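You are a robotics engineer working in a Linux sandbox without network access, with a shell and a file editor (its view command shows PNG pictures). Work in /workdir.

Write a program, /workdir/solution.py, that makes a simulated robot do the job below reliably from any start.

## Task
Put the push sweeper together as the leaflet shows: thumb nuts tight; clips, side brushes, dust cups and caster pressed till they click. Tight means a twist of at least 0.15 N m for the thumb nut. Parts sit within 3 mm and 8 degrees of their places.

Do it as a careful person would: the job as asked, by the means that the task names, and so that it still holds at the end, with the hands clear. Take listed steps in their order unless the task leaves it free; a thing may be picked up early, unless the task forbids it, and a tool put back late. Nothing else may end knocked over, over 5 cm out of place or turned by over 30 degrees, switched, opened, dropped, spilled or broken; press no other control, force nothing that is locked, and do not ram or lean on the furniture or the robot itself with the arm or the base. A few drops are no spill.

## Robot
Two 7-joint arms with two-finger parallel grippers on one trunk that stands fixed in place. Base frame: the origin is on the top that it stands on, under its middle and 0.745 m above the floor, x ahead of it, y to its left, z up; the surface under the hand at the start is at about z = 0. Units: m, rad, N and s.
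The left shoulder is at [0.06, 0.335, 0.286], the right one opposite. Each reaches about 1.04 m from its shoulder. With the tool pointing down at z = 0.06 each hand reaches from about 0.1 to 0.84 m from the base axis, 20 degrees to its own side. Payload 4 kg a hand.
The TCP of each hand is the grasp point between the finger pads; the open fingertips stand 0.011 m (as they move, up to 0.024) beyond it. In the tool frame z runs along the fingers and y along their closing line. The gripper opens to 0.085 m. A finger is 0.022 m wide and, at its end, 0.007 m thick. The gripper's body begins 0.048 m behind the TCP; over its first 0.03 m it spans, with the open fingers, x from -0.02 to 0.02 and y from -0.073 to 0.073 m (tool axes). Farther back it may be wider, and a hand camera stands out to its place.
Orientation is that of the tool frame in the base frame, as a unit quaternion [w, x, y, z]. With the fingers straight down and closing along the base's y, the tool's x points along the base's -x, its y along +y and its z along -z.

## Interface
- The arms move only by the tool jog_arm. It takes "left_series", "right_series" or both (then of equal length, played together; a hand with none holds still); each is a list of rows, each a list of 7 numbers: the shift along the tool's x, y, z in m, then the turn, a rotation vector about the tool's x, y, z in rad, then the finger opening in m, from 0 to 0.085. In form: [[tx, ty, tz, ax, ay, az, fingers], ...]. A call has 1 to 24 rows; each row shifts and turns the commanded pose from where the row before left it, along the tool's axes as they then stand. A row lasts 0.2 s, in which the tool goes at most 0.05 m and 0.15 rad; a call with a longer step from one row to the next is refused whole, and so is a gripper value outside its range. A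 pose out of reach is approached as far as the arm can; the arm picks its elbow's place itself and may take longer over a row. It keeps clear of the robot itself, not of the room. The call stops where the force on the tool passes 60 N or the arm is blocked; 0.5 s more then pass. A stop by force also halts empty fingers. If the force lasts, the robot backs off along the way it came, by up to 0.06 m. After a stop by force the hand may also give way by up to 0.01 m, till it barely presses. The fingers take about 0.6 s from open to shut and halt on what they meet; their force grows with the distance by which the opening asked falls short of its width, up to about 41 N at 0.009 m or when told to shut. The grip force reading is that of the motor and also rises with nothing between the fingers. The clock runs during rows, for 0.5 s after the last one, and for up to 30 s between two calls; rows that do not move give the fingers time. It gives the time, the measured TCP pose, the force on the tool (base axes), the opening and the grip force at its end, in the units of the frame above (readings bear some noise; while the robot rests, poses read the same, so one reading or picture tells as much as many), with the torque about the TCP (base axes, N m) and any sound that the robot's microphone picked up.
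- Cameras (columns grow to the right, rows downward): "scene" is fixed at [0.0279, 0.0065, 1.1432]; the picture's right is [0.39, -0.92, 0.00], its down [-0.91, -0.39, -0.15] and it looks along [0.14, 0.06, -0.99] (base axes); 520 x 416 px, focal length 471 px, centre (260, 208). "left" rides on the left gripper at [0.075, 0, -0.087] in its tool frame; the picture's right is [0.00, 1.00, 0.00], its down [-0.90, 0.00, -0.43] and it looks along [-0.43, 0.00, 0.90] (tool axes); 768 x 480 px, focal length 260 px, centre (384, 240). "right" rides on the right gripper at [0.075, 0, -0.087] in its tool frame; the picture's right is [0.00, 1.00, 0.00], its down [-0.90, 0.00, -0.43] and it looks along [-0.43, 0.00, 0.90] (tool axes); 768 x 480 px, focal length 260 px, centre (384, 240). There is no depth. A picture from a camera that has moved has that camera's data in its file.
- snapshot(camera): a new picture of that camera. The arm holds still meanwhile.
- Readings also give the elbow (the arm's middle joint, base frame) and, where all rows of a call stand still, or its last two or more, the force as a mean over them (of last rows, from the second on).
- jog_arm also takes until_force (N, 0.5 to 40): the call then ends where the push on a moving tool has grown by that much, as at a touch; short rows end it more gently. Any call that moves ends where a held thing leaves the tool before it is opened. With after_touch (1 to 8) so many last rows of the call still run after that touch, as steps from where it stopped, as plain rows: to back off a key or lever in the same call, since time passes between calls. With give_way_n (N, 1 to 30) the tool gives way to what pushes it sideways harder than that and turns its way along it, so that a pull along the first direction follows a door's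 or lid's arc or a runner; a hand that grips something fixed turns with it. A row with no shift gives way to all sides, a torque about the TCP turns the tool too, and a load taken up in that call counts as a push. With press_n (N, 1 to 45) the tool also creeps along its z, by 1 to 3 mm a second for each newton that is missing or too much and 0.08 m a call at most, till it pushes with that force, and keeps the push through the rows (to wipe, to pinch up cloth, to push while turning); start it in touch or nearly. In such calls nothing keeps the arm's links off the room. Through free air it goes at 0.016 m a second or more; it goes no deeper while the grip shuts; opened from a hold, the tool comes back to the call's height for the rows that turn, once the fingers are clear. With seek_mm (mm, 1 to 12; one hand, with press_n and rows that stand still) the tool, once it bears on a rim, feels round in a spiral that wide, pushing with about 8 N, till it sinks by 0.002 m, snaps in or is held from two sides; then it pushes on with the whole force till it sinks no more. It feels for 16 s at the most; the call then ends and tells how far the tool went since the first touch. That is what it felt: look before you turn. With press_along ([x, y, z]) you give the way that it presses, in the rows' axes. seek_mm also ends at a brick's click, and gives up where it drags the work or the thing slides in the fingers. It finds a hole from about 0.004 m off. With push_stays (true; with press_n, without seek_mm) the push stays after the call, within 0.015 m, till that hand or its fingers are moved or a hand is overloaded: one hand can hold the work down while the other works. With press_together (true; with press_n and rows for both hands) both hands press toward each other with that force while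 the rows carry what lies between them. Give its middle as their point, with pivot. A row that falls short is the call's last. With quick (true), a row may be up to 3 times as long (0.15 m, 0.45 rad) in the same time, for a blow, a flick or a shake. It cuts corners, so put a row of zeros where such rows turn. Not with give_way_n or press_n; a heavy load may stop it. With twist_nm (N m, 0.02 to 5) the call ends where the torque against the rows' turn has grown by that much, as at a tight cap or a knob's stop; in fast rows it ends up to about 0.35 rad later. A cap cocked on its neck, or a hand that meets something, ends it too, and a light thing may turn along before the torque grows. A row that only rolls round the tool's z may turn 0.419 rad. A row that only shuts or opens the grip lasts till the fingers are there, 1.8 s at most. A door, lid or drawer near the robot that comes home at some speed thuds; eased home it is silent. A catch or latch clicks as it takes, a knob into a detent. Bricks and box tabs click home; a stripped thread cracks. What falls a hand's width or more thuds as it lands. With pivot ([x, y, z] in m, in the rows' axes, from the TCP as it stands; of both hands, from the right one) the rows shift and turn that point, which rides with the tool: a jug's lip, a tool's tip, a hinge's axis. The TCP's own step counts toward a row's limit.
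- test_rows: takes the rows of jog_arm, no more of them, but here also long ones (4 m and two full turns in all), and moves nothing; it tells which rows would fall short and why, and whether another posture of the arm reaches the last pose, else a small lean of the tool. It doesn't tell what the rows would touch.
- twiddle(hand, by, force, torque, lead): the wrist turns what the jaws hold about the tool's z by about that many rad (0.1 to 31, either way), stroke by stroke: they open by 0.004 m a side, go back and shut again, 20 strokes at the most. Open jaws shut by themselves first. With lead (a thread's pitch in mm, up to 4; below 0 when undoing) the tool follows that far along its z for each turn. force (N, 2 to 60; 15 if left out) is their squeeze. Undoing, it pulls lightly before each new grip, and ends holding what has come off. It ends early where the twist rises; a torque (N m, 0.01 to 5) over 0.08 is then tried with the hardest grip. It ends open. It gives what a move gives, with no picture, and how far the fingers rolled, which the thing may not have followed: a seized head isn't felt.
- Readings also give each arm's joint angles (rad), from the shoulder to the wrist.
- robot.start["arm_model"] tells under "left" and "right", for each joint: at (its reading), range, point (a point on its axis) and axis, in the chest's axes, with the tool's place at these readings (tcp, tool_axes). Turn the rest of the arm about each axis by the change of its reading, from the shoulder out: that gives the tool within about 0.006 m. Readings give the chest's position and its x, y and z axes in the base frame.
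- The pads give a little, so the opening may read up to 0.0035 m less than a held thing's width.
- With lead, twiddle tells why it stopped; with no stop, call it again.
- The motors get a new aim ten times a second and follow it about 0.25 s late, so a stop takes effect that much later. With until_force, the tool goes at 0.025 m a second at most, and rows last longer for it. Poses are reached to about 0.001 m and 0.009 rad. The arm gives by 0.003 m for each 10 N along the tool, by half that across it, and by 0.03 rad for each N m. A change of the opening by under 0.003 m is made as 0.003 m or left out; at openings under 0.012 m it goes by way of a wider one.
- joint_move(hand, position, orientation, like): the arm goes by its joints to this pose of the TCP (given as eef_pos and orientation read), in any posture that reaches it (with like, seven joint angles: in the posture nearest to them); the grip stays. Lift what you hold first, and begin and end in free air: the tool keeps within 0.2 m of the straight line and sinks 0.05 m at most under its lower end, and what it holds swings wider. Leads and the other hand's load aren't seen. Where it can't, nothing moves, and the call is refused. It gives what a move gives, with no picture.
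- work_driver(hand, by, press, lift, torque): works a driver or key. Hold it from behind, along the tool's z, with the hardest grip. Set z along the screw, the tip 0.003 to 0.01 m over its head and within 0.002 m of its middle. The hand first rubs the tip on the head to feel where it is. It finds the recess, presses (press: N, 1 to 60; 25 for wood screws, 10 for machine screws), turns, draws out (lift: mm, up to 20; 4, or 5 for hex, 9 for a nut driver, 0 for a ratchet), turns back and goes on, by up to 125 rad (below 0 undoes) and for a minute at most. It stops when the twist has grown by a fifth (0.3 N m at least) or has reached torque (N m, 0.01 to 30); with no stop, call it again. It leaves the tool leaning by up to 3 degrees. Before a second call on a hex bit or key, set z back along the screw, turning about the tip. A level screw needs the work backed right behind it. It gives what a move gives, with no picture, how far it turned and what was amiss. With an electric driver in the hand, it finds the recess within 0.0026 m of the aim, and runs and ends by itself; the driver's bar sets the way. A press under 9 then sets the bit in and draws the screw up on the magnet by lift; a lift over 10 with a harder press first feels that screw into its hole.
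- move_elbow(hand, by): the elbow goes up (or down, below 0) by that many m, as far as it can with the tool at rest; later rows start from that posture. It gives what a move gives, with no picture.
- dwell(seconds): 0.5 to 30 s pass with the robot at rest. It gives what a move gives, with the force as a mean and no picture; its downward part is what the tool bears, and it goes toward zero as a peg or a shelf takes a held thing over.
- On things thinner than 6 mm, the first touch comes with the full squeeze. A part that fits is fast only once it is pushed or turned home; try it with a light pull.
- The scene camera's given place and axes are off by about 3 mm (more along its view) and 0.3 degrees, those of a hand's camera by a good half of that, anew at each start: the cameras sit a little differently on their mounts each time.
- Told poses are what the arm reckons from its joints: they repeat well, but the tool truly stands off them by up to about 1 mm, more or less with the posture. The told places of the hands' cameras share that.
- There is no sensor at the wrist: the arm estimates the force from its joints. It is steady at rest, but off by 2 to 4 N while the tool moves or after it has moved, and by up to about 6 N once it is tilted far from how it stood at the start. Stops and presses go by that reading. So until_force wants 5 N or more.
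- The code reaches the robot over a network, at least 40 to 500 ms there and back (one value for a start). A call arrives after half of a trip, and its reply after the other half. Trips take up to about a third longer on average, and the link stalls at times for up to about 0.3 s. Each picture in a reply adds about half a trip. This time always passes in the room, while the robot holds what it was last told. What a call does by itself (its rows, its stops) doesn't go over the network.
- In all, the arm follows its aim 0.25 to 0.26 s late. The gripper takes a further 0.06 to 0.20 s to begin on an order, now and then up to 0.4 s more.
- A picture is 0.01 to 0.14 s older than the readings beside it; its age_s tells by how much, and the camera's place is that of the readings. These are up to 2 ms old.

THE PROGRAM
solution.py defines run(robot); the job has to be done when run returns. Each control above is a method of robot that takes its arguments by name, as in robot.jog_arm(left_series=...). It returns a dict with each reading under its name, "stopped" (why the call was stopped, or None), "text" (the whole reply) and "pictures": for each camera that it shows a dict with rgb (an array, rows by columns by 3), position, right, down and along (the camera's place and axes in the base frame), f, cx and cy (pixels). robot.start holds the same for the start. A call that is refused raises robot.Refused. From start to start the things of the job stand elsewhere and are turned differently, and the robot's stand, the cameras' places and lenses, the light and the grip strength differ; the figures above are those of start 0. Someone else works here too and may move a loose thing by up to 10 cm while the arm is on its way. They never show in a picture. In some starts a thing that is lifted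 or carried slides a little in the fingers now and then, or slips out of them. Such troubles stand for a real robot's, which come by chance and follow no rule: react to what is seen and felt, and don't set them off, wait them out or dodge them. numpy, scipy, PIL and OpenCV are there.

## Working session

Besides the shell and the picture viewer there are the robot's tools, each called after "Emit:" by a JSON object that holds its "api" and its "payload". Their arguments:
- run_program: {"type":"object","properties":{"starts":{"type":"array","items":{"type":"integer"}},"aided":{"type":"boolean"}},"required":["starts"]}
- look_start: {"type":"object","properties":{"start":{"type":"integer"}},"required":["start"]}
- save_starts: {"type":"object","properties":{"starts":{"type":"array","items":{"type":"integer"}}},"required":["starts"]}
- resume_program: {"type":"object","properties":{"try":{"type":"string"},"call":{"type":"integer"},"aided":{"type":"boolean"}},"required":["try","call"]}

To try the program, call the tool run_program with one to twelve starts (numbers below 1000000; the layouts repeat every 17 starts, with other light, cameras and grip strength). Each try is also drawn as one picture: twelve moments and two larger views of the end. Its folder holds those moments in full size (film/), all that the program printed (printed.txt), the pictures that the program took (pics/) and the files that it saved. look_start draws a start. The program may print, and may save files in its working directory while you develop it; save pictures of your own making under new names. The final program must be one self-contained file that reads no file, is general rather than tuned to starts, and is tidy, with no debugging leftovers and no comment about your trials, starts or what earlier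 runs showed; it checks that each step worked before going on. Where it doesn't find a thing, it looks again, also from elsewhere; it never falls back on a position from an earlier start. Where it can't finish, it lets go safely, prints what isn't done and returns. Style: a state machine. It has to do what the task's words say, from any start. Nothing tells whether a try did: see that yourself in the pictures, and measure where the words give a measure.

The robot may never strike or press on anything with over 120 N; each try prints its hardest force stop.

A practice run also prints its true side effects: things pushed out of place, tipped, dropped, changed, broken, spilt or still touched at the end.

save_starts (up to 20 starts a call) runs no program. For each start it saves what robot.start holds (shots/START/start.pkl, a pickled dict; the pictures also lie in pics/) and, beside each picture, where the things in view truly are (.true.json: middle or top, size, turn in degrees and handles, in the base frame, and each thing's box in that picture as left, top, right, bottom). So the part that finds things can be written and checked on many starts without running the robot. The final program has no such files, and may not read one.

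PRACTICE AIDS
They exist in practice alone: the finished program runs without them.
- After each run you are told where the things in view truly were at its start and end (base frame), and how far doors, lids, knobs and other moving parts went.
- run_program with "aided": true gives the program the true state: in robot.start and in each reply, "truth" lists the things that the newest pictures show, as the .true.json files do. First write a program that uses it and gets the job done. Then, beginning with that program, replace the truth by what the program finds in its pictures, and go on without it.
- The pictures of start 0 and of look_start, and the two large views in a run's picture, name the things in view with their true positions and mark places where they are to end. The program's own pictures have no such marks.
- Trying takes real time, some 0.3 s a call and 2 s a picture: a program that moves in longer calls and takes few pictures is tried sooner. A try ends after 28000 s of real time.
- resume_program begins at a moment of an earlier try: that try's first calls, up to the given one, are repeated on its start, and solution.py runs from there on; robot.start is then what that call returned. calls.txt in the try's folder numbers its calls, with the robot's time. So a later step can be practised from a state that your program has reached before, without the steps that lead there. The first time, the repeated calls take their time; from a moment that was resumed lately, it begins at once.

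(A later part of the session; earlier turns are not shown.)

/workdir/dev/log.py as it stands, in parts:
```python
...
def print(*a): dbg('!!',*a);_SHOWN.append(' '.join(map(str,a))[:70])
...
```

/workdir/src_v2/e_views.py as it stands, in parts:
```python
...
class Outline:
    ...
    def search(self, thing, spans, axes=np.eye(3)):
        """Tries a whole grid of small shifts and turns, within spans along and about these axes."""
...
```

View /workdir/v/a.png

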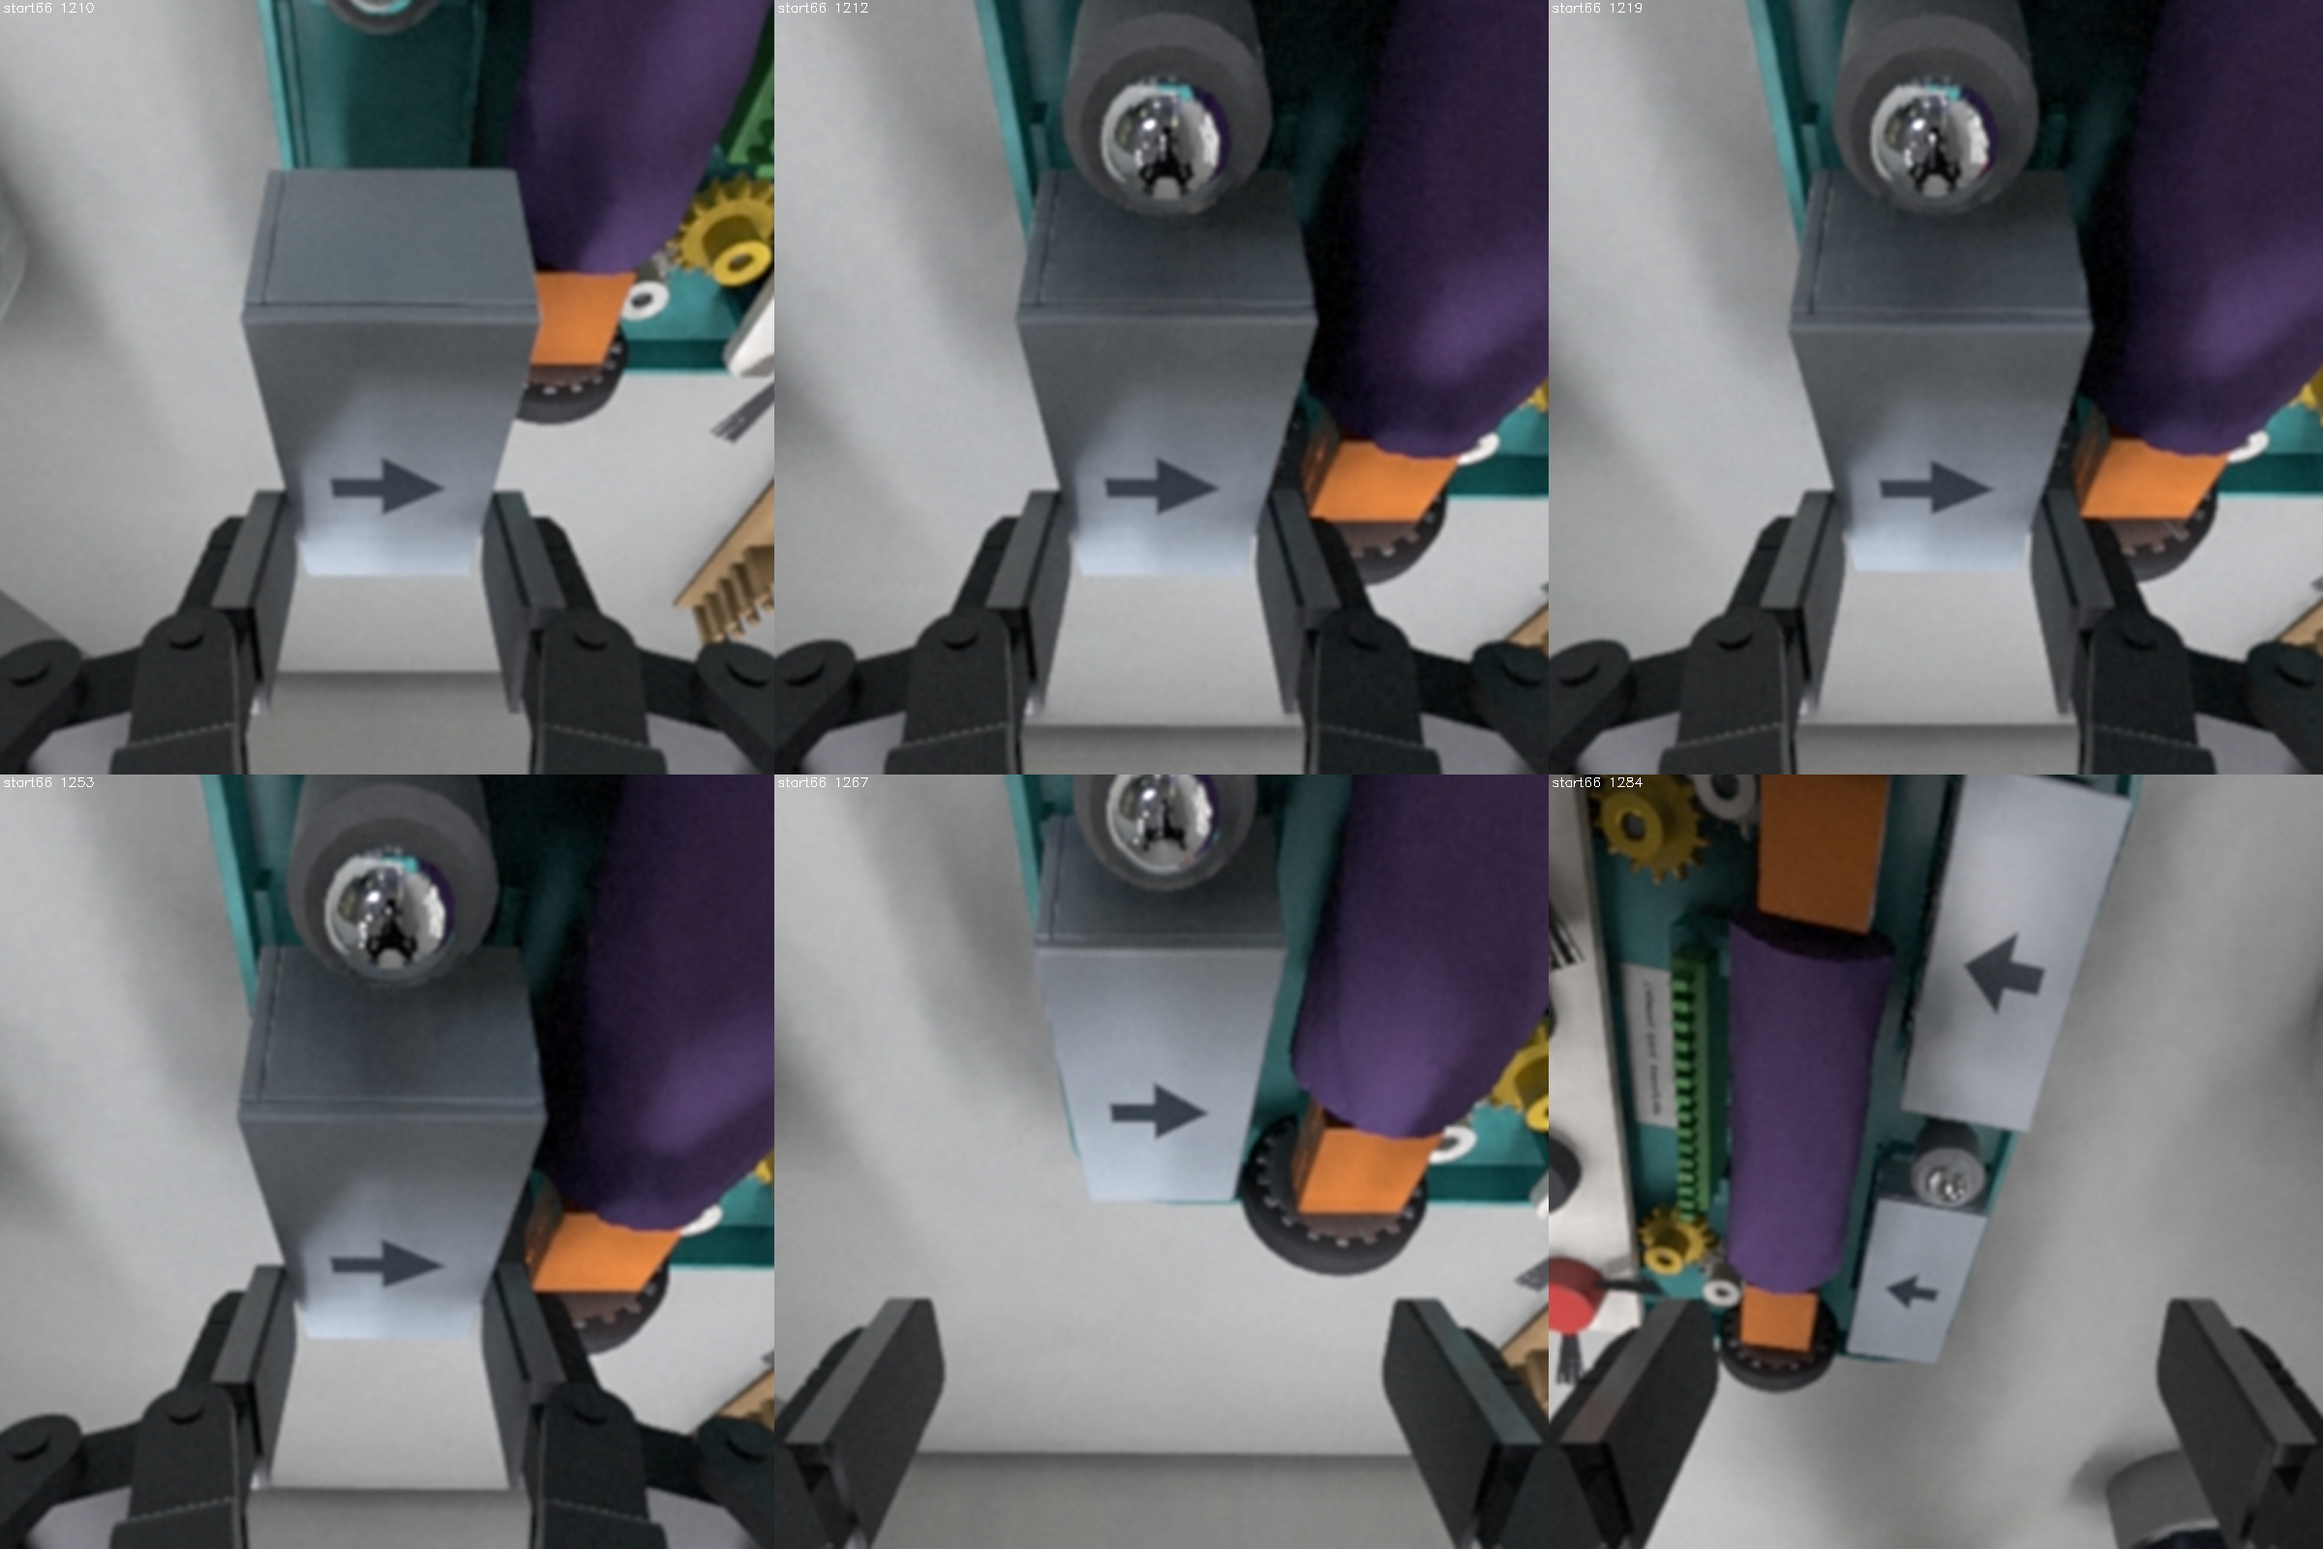

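```bash
cd /workdir && awk -F'[][]' '$2>=1298' runs/024_start66/log.txt | cut -c1-150 | grep -v '^\[[0-9]*\] [A-Z_]* [0-9.]*$' | grep -v notice | head -60; sed -n '/^class Locator/,/^def find_shell/p' src/g_finder.py
```

```text
[1298]   found shell 0.52 [ 0.46 -0.9  -0.13] [-0.  -0.2  0.1]
[1298] !! SEARCH: there is no room to take a look
[1298] !! SEARCH: there is no room to take a look
[1305]   shell 0.46 0.36 [ 0.65 -0.21  0.3 ] [ 0.1 -0.2 -0.1]
[1305] !! SEARCH: the shell doesn't show where it should be
[1307]   found shell 0.47 [ 0.66 -0.94 -0.  ] [ 0.  -0.1 -0.4]
[1312] !! SEARCH: there is no room to take a look
[1315]   shell 0.71 0.45 [ 0.16  0.9  -0.7 ] [0.1 0.  0. ]
[1323]   located dust cup 0.18 [-0.182 -0.207  0.044] up [ 0.003 -1.     0.   ] 
[1323]   missed thumb nut [-0.353 -0.355  0.012] 0.07
[1323]   missed dust cup [-0.255  0.052  0.043] 0.18
[1323]   missed dust cup [-0.11  -0.333  0.017] 0.21
[1331] !! SEARCH: there is no room to take a look
[1344]   located dust cup 0.15 [-0.108 -0.383  0.016] up [-0.001  0.001 -1.   ] 
[1344]   missed dust cup [-0.273 -0.419  0.043] 0.1
[1344]   missed dust cup [-0.332 -0.465  0.02 ] 0.09
[1344]   missed dust cup [-0.242 -0.584  0.043] 0.13
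[1344]   missed dust cup [-0.08  -0.351  0.02 ] 0.07
[1349]   shell 0.99 0.48 [-0.82 -4.03  0.02] [-0.1 -0.  -0.2]
[1352]   shell 0.96 0.53 [-0.13  0.24 -0.05] [-0.  -0.2  0.1]
[1356]   shell 0.89 0.45 [0.29 0.   0.1 ] [-0.   0.1 -0. ]
[1356]   located dust cup 0.14 [ 0.436 -0.242  0.027] up [ 0.113  0.002 -0.994] askew
[1356]   shell 0.99 0.48 [-0.15 -0.06  0.03] [-0.1 -0.  -0.1]
[1356]   shell 0.96 0.53 [-0.12  0.21 -0.05] [-0.  -0.2  0. ]
[1356]   shell 0.89 0.45 [0.29 0.01 0.1 ] [-0.   0.1 -0. ]
[1361] !! SEARCH: there is no room to take a look
[1363]   shell 0.27 0.41 [ 2.43  0.38 -0.  ] [ 0.  -0.  -0.5]
[1363] !! SEARCH: the shell doesn't show where it should be
[1366]   found shell 0.6 [ 2.29 -1.55  0.01] [-0.  0.  0.]
[1369]   missed dust cup [ 0.002 -0.178  0.043] 0.01
[1369]   missed dust cup [-0.224 -0.421  0.017] 0.3
[1369]   missed dust cup [-0.173 -0.469  0.043] 0.15
[1390]   shell 0.23 0.49 [38.18 -1.25  0.04] [0.  0.  6.7]
[1392]   shell 0.52 0.4 [-19.86   5.58   0.07] [ 0.   0.  -6.7]
[1392] !! SEARCH: the shell doesn't show where it should be
[1394]   found shell 0.6 [-40.09   7.19  -0.05] [ -0.    0.  173.3]
[1397] !! SEARCH: there is no room to take a look
[1397] !! SEARCH: there is no room to take a look
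[1402]   shell 0.87 0.45 [0.9  0.27 0.31] [-0.1  0.  -0.1]
[1404]   shell 0.68 0.38 [-0.51 -0.1  -0.08] [-0.1  0.  -0.3]
[1404] !! SEARCH: the shell doesn't show where it should be
[1406]   found shell 0.68 [-0.25  0.32 -0.31] [   0.     0.1 -179.8]
[1417] !! SEARCH: there is no room to take a look
[1417] !! SEARCH: there is no room to take a look
[1424]   located dust cup 0.16 [-0.084 -0.168  0.017] up [-0.005 -0.003 -1.   ] 
[1424] !! SEARCH: there is no room to take a look
[1427] !! not done: dust cup (1)
class Locator:
    """Finds one part in several views at once, where one view can't tell how it lies."""

    UNKNOWN = 0.3

    def __init__(self, kind, views, others):
        self.kind, self.views, self.others = kind, views, others
        self.paints = [self.paint_in(view) for view in views]
        self.chance = np.random.default_rng(0)
        body = Shape(kind.shape.solids[kind.painted])
        flesh = self.chance.uniform(body.low, body.high, (3000, 3))
        flesh = flesh[(body.distance(flesh) < -0.7 * MM)]
        self.flesh = flesh[:600][np.argsort(-norm(flesh[:600] - body.centre))[:400:5]]

    def paint_in(self, view):
        """1 where the picture has the part's colour and nothing known has it, 0 where it has another."""
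        kind, lighter = self.kind, view.bright + np.where(view.bright < -0.4, 0.4, 0) * (self.kind.shade[1] > 0)
        paint = np.float32(paint_of(view, kind, lighter))
        alike = [part for part in self.others if isinstance(part, Part) and (
            part.kind is kind or part.kind.is_grey and kind.is_grey
            and min(kind.shade[1], part.kind.shade[1]) > max(kind.shade[0], part.kind.shade[0]))]
        telling = np.full(paint.shape, not (kind.is_grey and kind.shade[0] < 0 < kind.shade[1]))
        for thing in self.others:
            window, mask = silhouette(view, thing)
            telling[window] |= mask > 0
        for thing in alike:
            window, mask = silhouette(view, thing)
            telling[window] &= cv2.dilate(mask, disc(2)) == 0
        paint[~telling] *= self.UNKNOWN
        window, mask = silhouette(view, view.blockers[0])
        paint[window][cv2.dilate(mask, disc(3)) > 0] = self.UNKNOWN
        return paint

    def votes(self, points, paints):
        return np.mean([view.sample(paint, view.project(points)) for view, paint in zip(self.views, paints)], 0)

    def outlines(self, part, most):
        return [outline for outline in (Outline(view, part, self.others, most) for view in self.views) if len(outline) >= 8]

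    def slid(self, frame, offsets):
        """The frame, moved by the offset that brings its outlines nearest to edges, with a rough score."""
        part = Thing(self.kind.shape, frame)
        scores, shares = np.zeros(len(offsets)), 0.5
        for outline in self.outlines(part, 160):
            shifts = outline.view.project(part.centre + offsets) - outline.view.project(part.centre)
            scores, shares = scores + outline.share * outline.slid(frame, np.round(shifts).astype(int)), shares + outline.share
        return scores.max() / shares, shifted(frame, offsets[scores.argmax()])

    def judged(self, frame, free):
        """The part, fitted to all the views from this frame and given a score from 0 to 1."""
        kind = self.kind
        part = Part(kind.shape, frame, kind, studied=True)
        part.frame = settle(self.outlines(part, 250), part, free, reaches=(5, 4, 3))
        if 0 < kind.period < math.pi:
            spins = spins_about(EZ, np.linspace(0, kind.period / DEG, 30 if kind is BRUSH else 5, endpoint=False))
            part.frame = max((self.slid(part.frame @ spin, np.zeros((1, 3))) for spin in spins), key=lambda s: s[0])[1]
        part.frame = settle(self.outlines(part, 400), part, free, reaches=(3, 2, 2))
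        outlines, flesh = self.outlines(part, 400), apply(part.frame, self.flesh)
        shares = np.array([outline.share for outline in outlines])
        if shares.sum() > 1:
            agreements = [outline.agreement(part.frame) * (ends_match(outline.view, part) if kind is CASTER else 1)
                          for outline in outlines]
            paint = np.concatenate([view.sample(paint, view.project(flesh[view.shows(flesh, self.others)]))
                                    for view, paint in zip(self.views, self.paints)] + [[0]])
            sunk = -min([thing.distance(flesh).min() for thing in self.others] + [part.corners[:, 2].min()])
            part.score = shares @ agreements / shares.sum() * min(1, np.mean(paint > 0) / 0.75)
            part.score *= np.interp(sunk, (1.5 * MM, 5 * MM), (1, 0.5))
            part.seen_from = min(norm(view.eye - part.centre) for view in self.views)
        return part

    def best_of(self, frames, offsets, free, count):
        trials = sorted((self.slid(frame, offsets) for frame in frames), key=lambda trial: -trial[0])[:count]
        return max((self.judged(frame, free) for _, frame in trials), key=lambda part: part.score)

    def at_rest(self, near):
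        """The part in one of its rests on the table, close to a point."""
        frames = [flat_pose(0, 0, yaw) @ rest for rest, yaws in ways_to_lie(self.kind) for yaw in yaws]
        frames = [shifted(frame, (near - apply(frame, self.kind.shape.centre)) * (1, 1, 0)) for frame in frames]
        return self.best_of(frames, lattice((0.0125, 0.0125, 0), MM), leeway((5, 5, 0.7), (0.5, 0.5, 10)), 10)

    def askew(self, cells):
        """The part in any pose, where its colour shows among these points."""
        votes, found = self.votes(cells, [cv2.GaussianBlur(paint, (0, 0), 4) for paint in self.paints]), []
        while not found or len(found) < 3 and votes.max() > 0.4 and max(part.score for part in found) < 0.6:
            peak = cells[votes.argmax()]
            votes[norm(cells - peak) < 0.025] = 0
            found.append(self.best_of(self.filling(peak), lattice((0.0045,) * 3, 1.5 * MM), leeway((5,) * 3, (15,) * 3), 20))
        part = max(found, key=lambda part: part.score)
        part.askew = True
        return part

    def filling(self, point):
        """Various frames in which the part holds this point and is covered by its colour in all the views."""
        paints, draw = [cv2.GaussianBlur(paint, (0, 0), 1.5) for paint in self.paints], self.chance
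        flesh = self.flesh - self.kind.shape.centre

        def merit(axes, centres):
            points = flesh @ axes.transpose(0, 2, 1) + centres[:, None]
            return self.votes(points, paints).mean(1) + 30 * np.minimum(points[..., 2].min(1), 0)

        axes = Rotation.from_quat(draw.normal(size=(4000, 4))).as_matrix()
        centres = point - np.einsum("nij,nj->ni", axes, draw.choice(flesh, len(axes))) * draw.uniform(size=(len(axes), 1))
        merits = merit(axes, centres)
        axes, centres, merits = (array[np.argsort(-merits)[:300]] for array in (axes, centres, merits))
        for scale in np.geomspace(4 * MM, 0.7 * MM, 40):
            turns = Rotation.from_rotvec(draw.normal(0, 0.6 * scale / self.kind.shape.radius, centres.shape))
            trial = turns.as_matrix() @ axes, centres + draw.normal(0, 0.6 * scale, centres.shape)
            new = merit(*trial)
            better = new > merits
            axes[better], centres[better], merits[better] = trial[0][better], trial[1][better], new[better]
        frames, symmetry = [], self.kind.spins[:, :3, :3]
        for k in np.argsort(-merits):
            if len(frames) < 60 and all(np.sum((f[:3, :3] @ symmetry) * axes[k], (1, 2)).max() < 2.93 for f in frames):
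                frames.append(pose(centres[k] - axes[k] @ self.kind.shape.centre, axes[k]))
        return frames
```

```bash
cd /workdir && cat > dev/t62.py <<'E'
import sys,re,glob
kind=sys.argv[1]
for d in sorted(sum((glob.glob('/workdir/runs/'+g) for g in sys.argv[2:]),[])):
    k=None;out=[]
    for l in open(d+'/log.txt'):
        m=re.search(r'PLAN (.*?) (left|right) \S+ (staged|\[.*?\]).*lean (\d+) (\d+)',l)
        if m:
            k=m.group(1);tag=m.group(2)[0]+m.group(5)+('' if m.group(3)=='staged' else ' y'+('-' if '-' in m.group(3).split()[-2] else '+'))
        m=re.search(r'insert (\d+) gap ([-\d.]+) \[\s*(\S+)\s+(\S+)\s*\]',l)
        if m and k==kind:
            out.append((' | '+tag+' ' if m.group(1)=='0' else '')+f'{m.group(2)}({m.group(3)},{m.group(4)})')
    print(d[-11:],' '.join(out))
E
python dev/t62.py 'dust cup' '02[3-4]_*'; python dev/t62.py caster '02[3-4]_*'
```

```text
023_start46  | l0 y- 4.5(0.2,0.1) 1.5(0.3,0.1)  | r10 y+ 2.0(0.,0.2)
023_start47  | r0 y- 10.0(-0.,-0.8) 1.4(0.3,-0.5)  | r20 y+ 1.2(0.2,0.8)
023_start48  | r0 y+ 1.7(0.2,0.2)  | l0 y- 1.6(-0.1,-0.2)
023_start49  | l20 y+ 5.1(0.4,1.2) 1.7(-0.1,-0.)  | l30 y- 4.3(-0.1,0.4) 1.1(-0.1,-0.7)
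023_start50  | r0 y+ 1.4(0.1,0.3)  | l0 y- 1.7(0.1,-0.4)
023_start52  | r0 y+ 1.4(-0.4,0.2)  | l0 y- 5.5(0.4,0.3) 2.5(0.3,-0.2)
023_start55  | l0 y- 1.4(0.1,-0.5)  | r10 y+ 1.2(-0.1,-0.4)
023_start58  | l0 y- 2.1(-0.1,-0.2)  | r10 y+ 1.0(-0.1,-0.2)
023_start62  | l0 y+ 9.4(0.3,-0.4) 10.0(-0.2,-0.1) 1.5(-0.3,0.6)  | l20 y- 4.0(0.5,-0.) 1.5(0.2,-0.7)
023_start74  | r20 y- 5.7(0.,0.4) 5.8(0.2,-0.8) 5.7(-0.2,-1.3) 3.4(-0.1,0.1)  | l10 y+ 0.8(0.,0.1)  | l10 y- 1.4(-0.3,-0.3)
024_start59  | l0 y- 1.6(-0.3,-0.1)  | r10 y+ 1.1(0.2,0.)
024_start60  | l0 y- 1.3(0.1,0.1)  | l0 y+ 0.8(-0.3,0.5)
024_start61  | l0 y+ 9.7(0.5,-0.1) 10.1(0.1,0.1) 1.5(0.6,0.8)  | l0 y- 8.6(-0.4,0.) 9.1(-0.,-0.4) 9.8(-0.1,-1.2) 1.6(0.1,0.3)
024_start64  | r0 y- 1.4(-0.2,-0.3)  | r10 y+ 1.0(0.,0.1)
024_start65  | r10 y+ 1.6(0.4,0.2)  | l0 y- 1.4(0.5,-0.3)
024_start66  | r10 y+ 1.3(0.4,0.3)  | l30 y- 8.4(0.5,-0.2) 5.5(0.1,-0.2) 4.8(0.6,-2.2) 7.3(0.9,-0.2) 6.5(1.6,-1.4) 4.5(-0.3,-1.1)
024_start68  | r0 y+ 1.7(0.3,0.1)  | l0 y- 4.3(0.1,0.1) 4.5(0.5,-0.7) 9.9(-0.1,-1.2) 2.1(0.7,-0.3)
024_start70  | l0 y- 1.3(0.2,0.1)  | r0 y+ 10.0(0.2,0.1) 1.8(0.4,0.3)
024_start71  | r0 y+ 9.6(-0.4,-0.1) 1.7(-0.4,-0.5)  | l0 y- 1.6(-0.3,-0.2)
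024_start73  | r20 y+ 1.5(-0.1,0.6)  | l0 y- 1.2(-0.1,0.2)
024_start79  | l0 y+ 9.7(-0.6,0.1) 9.2(-0.2,0.5) 0.7(-0.1,0.7)  | l20 y- 7.1(-0.2,0.) 7.1(0.2,0.) 4.3(0.3,-1.) 9.8(0.1,0.1) 4.8(1.1,-0.6)
024_start91  | l10 y- 1.5(-0.1,-0.2)  | l0 y+ 1.5(-0.,0.3)
023_start46  | l10 y+ 8.3(-0.3,-0.3) 1.6(0.1,-0.4)
023_start47  | r0 y+ 1.7(0.1,-0.)
023_start48  | l0 y+ 8.9(0.1,-0.3) 8.1(-0.4,0.) 1.3(-0.2,0.7)
023_start49  | l0 y+ 7.6(0.1,0.4) 7.5(-0.1,-0.1) 8.2(-0.9,-0.1) 8.5(0.4,-0.1) 9.2(-0.8,-0.7) 1.7(-0.2,0.1)
023_start50  | r10 y+ 1.0(-0.1,-0.1)
023_start52  | l10 y+ 1.0(-0.1,-0.4)
023_start55  | r0 y+ 1.1(0.2,0.1)
023_start58  | r0 y+ 2.7(0.5,-0.3)
023_start62  | l10 y+ 1.9(0.1,-0.1)
023_start74  | r10 y+ 2.2(0.4,0.)
024_start59  | r0 y+ 7.5(0.2,0.4) 7.7(0.1,0.4) 1.1(-0.3,0.7)
024_start60  | l10 y+ 1.0(0.,0.5)
024_start61  | r10 y+ 1.3(0.5,-0.)
024_start64  | r10 y+ 0.9(-0.1,-0.)
024_start65  | l0 y+ 0.9(0.1,0.2)
024_start66  | l0 y+ 1.3(0.3,0.1)
024_start68  | l0 y+ 8.3(0.5,-0.3) 1.8(0.5,-0.)
024_start70  | l10 y+ 2.8(0.2,0.1)
024_start71  | r10 y+ 7.1(0.1,-0.1) 0.3(-0.1,-0.)
024_start73  | r10 y+ 7.8(0.3,-0.2) 8.2(-0.2,0.3) 7.2(0.3,-0.1) 9.3(-0.9,1.4) 8.9(-0.,1.4) 0.5(-0.3,-0.8)
024_start79  | r10 y+ 1.2(-0.2,0.3)
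024_start91  | l10 y+ 8.3(0.2,0.) 8.4(-0.1,-0.1) 1.6(0.9,0.2)
```

```bash
cd /workdir && cat src/e_views.py
```

```text
# ---------------------------------------------------------------- pictures, and fitting shapes to them

SWEEP_REACH = 30


class Viewpoint:
    """A hand camera's place, with the things that block its sight."""

    def __init__(self, frame, blockers):
        self.frame, self.blockers = frame, blockers
        self.focal, self.middle = FOCAL, PICTURE_SIZE / 2 - 0.5

    @property
    def eye(self):
        return self.frame[:3, 3]

    def project(self, points):
        local = apply(inverse(self.frame), points)
        return local[..., :2] / np.maximum(local[..., 2:], 0.01) * self.focal + self.middle

    def on_level(self, pixels, level):
        """Where the rays through these pixels meet a level plane."""
        rays = np.insert((pixels - self.middle) / self.focal, 2, 1, -1) @ self.frame[:3, :3].T
        return self.eye + rays * (level - self.eye[2]) / np.minimum(rays[..., 2:], -0.05)

    def shows(self, points, others=(), grow=1.5 * MM):
        pixels = self.project(points)
        ahead = (points - self.eye) @ self.frame[:3, 2] > 0.02
        result = ahead & ((pixels > 3) & (pixels < PICTURE_SIZE - 4)).all(1)
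        for things, margin in ((self.blockers, grow), (others, -0.1 * MM)):
            for thing in things:
                result[result] = ~thing.hides(self.eye, points[result], margin)
        return result


class View(Viewpoint):
    """A picture, with its colours taken relative to the grey of the table."""

    def __init__(self, picture, mount, blockers):
        axes = Rotation.from_matrix(np.c_[picture["right"], picture["down"], picture["along"]]).as_matrix()
        self.told = pose(picture["position"], axes)
        super().__init__(self.told @ mount, blockers)
        self.focal, self.middle = picture["f"], np.array([picture["cx"], picture["cy"]]) - 0.5
        image = cv2.GaussianBlur(picture["rgb"].astype(np.float32), (0, 0), 0.6)
        self.image = image / self.grey_of(image)
        soft = np.log(cv2.GaussianBlur(self.image, (0, 0), 1) + 0.15)
        self.tint = soft[..., [0, 2]] - soft[..., [1]]
        self.bright = np.log(cv2.GaussianBlur(self.image.mean(2), (0, 0), 0.7) + 0.02)
        self.light = 0.4 + 0.6 * cv2.GaussianBlur(self.image.mean(2), (0, 0), 6)
        self.grain = np.median(norm(np.diff(self.image[:240], axis=1)))
        self.edge_maps = None

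    @staticmethod
    def grey_of(image):
        pixels = cv2.resize(image, None, fx=0.125, fy=0.125, interpolation=cv2.INTER_AREA).reshape(-1, 3) + 1
        pixels = pixels[pixels.sum(1) > 0.5 * np.percentile(pixels.sum(1), 80)]
        grey = np.ones(3, np.float32)
        for spread in (0.35, 0.2, 0.12):
            tint = np.ptp(np.log(pixels / grey), axis=1)
            grey = np.median(pixels[tint <= max(spread, np.percentile(tint, 10))], 0)
        return grey

    def sample(self, layer, pixels):
        column, row = np.clip(np.round(pixels), 0, PICTURE_SIZE - 1).astype(int).T
        return layer[row.T, column.T]

    def strength(self, slope, light):
        """0 for a change of colour that may be grain, up to 1 for a clear edge."""
        return np.clip((slope - 1.2 * self.grain) / (0.11 * light), 0, 1)

    def edges_across(self, pixels, normals, reach):
        """Steps along each pixel's normal, and at each step: the strength of an edge there and its finer offset."""
        steps = np.arange(-reach - 1, reach + 1.01, 0.5)
        profile = 0
        for aside in (-1, 0, 1):
            line = (pixels + aside * normals[:, ::-1] * (1, -1))[:, None] + normals[:, None] * steps[:, None]
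            profile = profile + cv2.remap(self.image, line.astype(np.float32), None, cv2.INTER_LINEAR,
                                          borderMode=cv2.BORDER_REPLICATE) / 3
        slope = norm(profile[:, 2:] - profile[:, :-2])
        strength = self.strength(slope, self.sample(self.light, pixels)[:, None])[:, 1:-1]
        before, here, after = slope[:, :-2], slope[:, 1:-1], slope[:, 2:]
        finer = np.clip(0.25 * (before - after) / np.minimum(before - 2 * here + after, -1e-6), -0.5, 0.5)
        return steps[2:-2], strength * ((here > before) & (here >= after)), finer

    def nearest_edges(self, pixels, normals, reach):
        """How far along its normal each pixel has to go to an edge, and that edge's strength."""
        steps, strength, finer = self.edges_across(pixels, normals, reach)
        best = np.arange(len(pixels)), np.argmax(strength * np.exp(-1.4 * (steps / reach) ** 2), 1)
        return steps[best[1]] + finer[best], strength[best]

    def edges_facing(self):
        """Maps of the edges' strength, one for each of eight directions of their normal."""
        if self.edge_maps is None:
            right, down = (cv2.Sobel(self.image, -1, *order, scale=1 / 8) for order in ((1, 0), (0, 1)))
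            slopes = [norm(right * math.cos(a) + down * math.sin(a)) for a in np.arange(8) * math.pi / 8]
            maps = [self.strength(slopes[k] - slopes[k - 4], 2 * self.light) for k in range(8)]
            self.edge_maps = np.array([np.pad(cv2.GaussianBlur(np.float32(m), (0, 0), 0.7), SWEEP_REACH) for m in maps])
        return self.edge_maps


class Outline:
    """The points on a thing's edges that a view shows."""

    def __init__(self, view, thing, others=(), most=2500):
        self.view, shape = view, thing.shape
        facing = shape.in_sight(apply(inverse(thing.frame), view.eye))
        facing = facing[::1 + len(facing) // most]
        chosen = facing[view.shows(apply(thing.frame, shape.points[facing]), others)]
        self.share = len(chosen) / max(len(facing), 1)
        self.points, self.steps = shape.points[chosen], shape.tangents[chosen] * shape.lengths[chosen, None]

    def __len__(self):
        return len(self.points)

    def drawn(self, frame):
        """Pixels, normals and the lengths of edge (px) that they stand for."""
        pixels = self.view.project(apply(frame, self.points))
        along = (self.view.project(apply(frame, self.points + 0.1 * self.steps)) - pixels) * 10
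        return pixels, unit(along)[:, ::-1] * (1, -1), np.minimum(norm(along), 4)

    def rates(self, frame, normals, about):
        """How fast the points move along their normals (px), for shifts and for turns about a point."""
        points = apply(frame, self.points)
        local = apply(inverse(self.view.frame), points)
        pull = np.c_[normals, -np.sum(normals * local[:, :2], 1) / local[:, 2]] * self.view.focal / local[:, 2:]
        pull = pull @ self.view.frame[:3, :3].T
        return np.c_[pull, np.cross(points - about, pull)]

    def misfit(self, frame, reach, about):
        """Gaps to the picture's edges (px), their weights and their rates."""
        pixels, normals, lengths = self.drawn(frame)
        gaps, strength = self.view.nearest_edges(pixels, normals, reach)
        return gaps, strength * lengths / 3, self.rates(frame, normals, about)

    def search(self, thing, spans, axes=np.eye(3)):
        """Tries a whole grid of small shifts and turns, within spans along and about these axes."""
        if len(self) < 8:
            return thing.frame
        basis = np.kron(np.eye(2), axes)
        pixels, normals, lengths = self.drawn(thing.frame)
        rates = self.rates(thing.frame, normals, thing.centre) @ basis
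        counts = np.minimum(np.round(spans * np.sqrt(np.mean(rates ** 2, 0)) / 0.7), 10).astype(int)
        moves = np.stack(np.meshgrid(*[np.arange(-n, n + 1) / max(n, 1) for n in counts]), -1).reshape(-1, 6)
        some = slice(None, None, 1 + len(self) // 500)
        offsets = np.float32(rates[some] * spans) @ np.float32(moves.T)
        reach = int(min(np.abs(offsets).max(), 40)) + 2
        strength = np.float32(self.view.edges_across(pixels[some], normals[some], reach)[1])
        strength = cv2.GaussianBlur(strength, (9, 1), 1.8)
        steps = np.clip(np.round(2 * (offsets + reach)).astype(np.int32), 0, 4 * reach)
        scores = lengths[some] @ np.take_along_axis(strength, steps, 1) * (1 - 0.04 * np.sum(moves ** 2, 1))
        return nudged(thing.frame, basis @ (moves[scores.argmax()] * spans), thing.centre)

    def slid(self, frame, shifts):
        """Roughly how well the outline lies on edges, for each of these shifts over the picture (whole px)."""
        maps, (pixels, normals, lengths) = self.view.edges_facing(), self.drawn(frame)
        strides = np.array([1, maps.shape[2]])
        facing = np.round(np.arctan2(normals[:, 1], normals[:, 0]) * 8 / math.pi).astype(int) % 8
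        spots = (np.clip(np.round(pixels).astype(int), 0, PICTURE_SIZE - 1) + SWEEP_REACH) @ strides + facing * maps[0].size
        return np.float32(lengths / lengths.sum()) @ maps.take(spots[:, None] + np.clip(shifts, -SWEEP_REACH, SWEEP_REACH) @ strides)

    def agreement(self, frame):
        """The share of the outline that lies on edges of the picture."""
        if len(self) < 8:
            return 0.0
        pixels, normals, lengths = self.drawn(frame)
        gaps, strength = self.view.nearest_edges(pixels, normals, 2)
        return float(lengths @ (strength * np.exp(-0.5 * (gaps / 0.8) ** 2)) / lengths.sum())


def robust_step(gaps, weights, rates, stiffness, so_far, scale):
    """The step that closes the gaps, disregarding odd ones, against springs that pull back to the first guess."""
    step = np.zeros(rates.shape[1])
    for _ in range(5):
        trust = weights / (1 + ((gaps - rates @ step) / scale) ** 2) ** 2
        step = np.linalg.solve(rates.T @ (rates * trust[:, None]) + np.diag(stiffness),
                               rates.T @ (trust * gaps) - stiffness * so_far)
    return step


def leeway(shifts_mm, turns_deg):
    return np.r_[np.multiply(shifts_mm, MM), np.multiply(turns_deg, DEG)] + 1e-7


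ON_TABLE = leeway((20, 20, 0), (0, 0, 20))
UNCALIBRATED = leeway((20, 20, 4), (0.6, 0.6, 20))


def settle(outlines, thing, free, axes=np.eye(3), reaches=(4, 3, 2, 2)):
    """Moves a thing onto the edges in the views of its outlines, within a leeway along and about these axes."""
    frame, about = thing.frame, thing.centre
    basis, moved = np.kron(np.eye(2), axes), np.zeros(6)
    outlines = [outline for outline in outlines if len(outline) >= 8]
    for reach in reaches if outlines else ():
        gaps, weights, rates = map(np.concatenate, zip(*(outline.misfit(frame, reach, about) for outline in outlines)))
        moved = moved + robust_step(gaps, weights, rates @ basis, free ** -2, moved, 0.3 * reach)
        frame = nudged(thing.frame, basis @ moved, about)
    return frame


def fit(view, thing, free=ON_TABLE, axes=np.eye(3), others=()):
    """A thing's frame, fitted to the picture, and how well it agrees with it."""
    outline = Outline(view, thing, others)
    frame = settle([outline], thing, free, axes)
    return frame, outline.agreement(frame)


def refit(view, thing, spans, free, axes=np.eye(3), others=()):
    """Like fit, for a thing that may be off by as much as the spans."""
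    outline = Outline(view, thing, others)
    starts = thing, thing.at(outline.search(thing, spans, axes))
    frames = [settle([outline], start, free, axes, (3, 2, 2, 2)) for start in starts]
    return max(((frame, outline.agreement(frame)) for frame in frames), key=lambda result: result[1])


def sweep(view, thing, yaws, reach, others=(), about=None):
    """Turns a thing on the table and slides it over the picture by up to reach px; gives its best frame."""
    centre = thing.centre if about is None else np.r_[about[:2], thing.centre[2]]
    span = np.arange(-reach, reach + 1, 1 + reach // 10)
    shifts = np.stack(np.meshgrid(span, span), -1).reshape(-1, 2)
    best, best_frame, outline, outline_yaw = -1, thing.frame, None, math.inf
    for yaw in yaws:
        frame = nudged(thing.frame, np.r_[0, 0, 0, 0, 0, yaw], centre)
        if abs(yaw - outline_yaw) > 20 * DEG:
            outline, outline_yaw = Outline(view, thing.at(frame), others, 300), yaw
        if len(outline) < 8:
            continue
        scores = outline.slid(frame, shifts)
        if scores.max() > best:
            best = scores.max()
            best_frame = shifted(frame, view.on_level(view.project(centre) + shifts[scores.argmax()], centre[2]) - centre)
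    return best_frame


def calibrate(views, shell, mount):
    """Finds a camera's seat on its hand, from views of the shell that are turned differently."""
    about = shell.centre
    matrix = np.diag(np.r_[leeway((20, 20, 0.3), (0.15, 0.15, 10)), leeway((3, 3, 3), (0.4, 0.4, 0.4))] ** -2)
    vector, agreements = np.zeros(12), []
    for view in views:
        guess = sweep(view, shell, np.arange(-2, 2.1) * DEG, 9)
        frame, agreement = max((fit(view, shell.at(shifted(guess, (view.eye - about) * share)), UNCALIBRATED)
                                for share in (-0.015, 0, 0.015)), key=lambda result: result[1])
        gaps, weights, rates = Outline(view, shell.at(frame)).misfit(frame, 2, about)
        weights = weights / (1 + (gaps / 0.6) ** 2) ** 2 * (agreement > 0.35)
        gaps = gaps + rates @ np.r_[shell.at(frame).centre - about, turn_of(frame @ inverse(shell.frame))]
        about_eye, axes = rates[:, 3:] + np.cross(about - view.eye, rates[:, :3]), view.frame[:3, :3]
        rates = np.c_[rates, -rates[:, :3] @ axes, -about_eye @ axes]
        matrix, vector = matrix + rates.T @ (rates * weights[:, None]), vector + rates.T @ (weights * gaps)
    step = np.linalg.solve(matrix, vector)
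    frame, mount = nudged(shell.frame, step[:6], about), mount @ nudged(np.eye(4), step[6:], np.zeros(3))
    for view in views:
        view.frame = view.told @ mount
        agreements.append(Outline(view, shell.at(frame)).agreement(frame))
    return mount, flat_pose(*frame[:2, 3], yaw_of(frame)), min(agreements)


# ---------------------------------------------------------------- finding the shell and the leaflet

def table_grid(step):
    return np.mgrid[-0.4:0.9:step, -0.95:0.95:step, 0:1].reshape(3, -1).T, np.mgrid[-0.4:0.9:step, -0.95:0.95:step].shape[1:]


def find_shell(views, contents=(), others=()):
    """The shell's frame and its agreement, from the teal that the views show on the table."""
    step = 0.006
    cells, size = table_grid(step)
    cells[:, 2] = 0.012
    votes = np.zeros(len(cells), np.float32)
    for view in views:
        shown = np.flatnonzero(view.shows(cells, others))
        pixels = view.project(cells[shown])
        (red, blue), bright = view.sample(view.tint, pixels).T, view.sample(view.bright, pixels)
        is_teal = (red < -0.25) & (blue > red + 0.15) & (blue < 0.15)
        is_table = (np.hypot(red, blue) < 0.12) & (np.abs(bright + 0.2) < 0.45)
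        votes[shown] += np.select([is_teal, is_table], [1, -1], 0.2 if contents else -1)
    votes = np.clip(votes, -1, 1).reshape(size)
    around = np.mgrid[-33:34, -33:34].reshape(2, -1).T * step
    best = -math.inf
    for yaw in np.arange(0, 180, 4) * DEG:
        beyond = (np.abs(around @ turn(EZ * yaw)[:2, :2]) - (0.095, 0.137)).max(1).reshape(67, 67)
        scores = cv2.filter2D(votes, -1, np.float32((beyond < 0) * 2.0 - (beyond < 0.025)))
        if scores.max() > best:
            best, guess = scores.max(), flat_pose(*cells[scores.argmax(), :2], yaw)
    view, results = max(views, key=lambda v: v.shows(apply(guess, SHELL.points[::20])).sum()), []
    for frame in guess @ END_FOR_END:
        for sway, reach in ((15, 29), (6, 9))[not contents:]:
            hiding = [thing.at(frame @ thing.frame) for thing in contents]
            frame = sweep(view, Thing(SHELL, frame), np.arange(-sway, sway + 1, 1.5) * DEG, reach, hiding)
        results.append(refit(view, Thing(SHELL, frame), leeway((5, 5, 0), (0, 0, 2)), ON_TABLE, others=hiding))
    return max(results, key=lambda result: result[1])


def find_leaflet(views, shell):
    """The leaflet's frame and how well its drawings are seen there; it stands somewhere beyond the shell."""
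    inked = [(s + ds, y + dy, 0) for s, y in LEAFLET_DRAWINGS for ds in (-8, 8) for dy in (-16, 0, 16)]
    blank = [(s, y, 0) for s in (9, 97, 169, 262, 290) for y in range(-200, 201, 40)]
    blank += [(s, y, 0) for s in (45, 133, 218) for y in (-250, -210, 210, 250)]
    spots = apply(LEAFLET_FACE, np.array(inked + blank) * MM)
    worth = np.r_[np.ones(len(inked)), np.full(len(blank), -len(inked) / len(blank))]
    colours = []
    for view in views:
        colourful = np.clip((norm(view.tint) - 0.1) / 0.1, 0, 1)
        pixels = np.mgrid[0:PICTURE_SIZE[1]:4, 0:PICTURE_SIZE[0]:4].reshape(2, -1)[::-1].T
        rays = np.insert((pixels - view.middle) / view.focal, 2, 1, 1)
        clear = view.shows(apply(view.frame, 0.25 * rays)).reshape(PICTURE_SIZE[::-1] // 4)
        clear = cv2.resize(clear.astype(np.float32), tuple(PICTURE_SIZE))
        colours.append((cv2.GaussianBlur(colourful, (0, 0), 2) - 0.4) * clear)

    def scores(places, yaw):
        points = places[:, None] + spots @ turn(EZ * yaw).T
        return sum(view.sample(colour, view.project(points)) for view, colour in zip(views, colours)) @ worth

    heading = math.atan2(*shell[1::-1, 3]) if shell[:2, 0] @ shell[:2, 3] < 0 else yaw_of(shell)
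    frame = flat_pose(*shell[:2, 3], heading) @ pose((0.27, 0, 0))
    for (depth, width, sway), step in (((0.15, 0.3, 36), 0.015), ((0.02, 0.02, 6), 0.004)):
        places = apply(frame, np.mgrid[-depth:depth:step, -width:width:step, 0:1].reshape(3, -1).T)
        yaws = yaw_of(frame) + np.linspace(-sway, sway, 13) * DEG
        table = np.array([scores(places, yaw) for yaw in yaws])
        k, j = np.unravel_index(table.argmax(), table.shape)
        frame = flat_pose(*places[j, :2], yaws[k])
    return frame, table.max() / len(inked)
```

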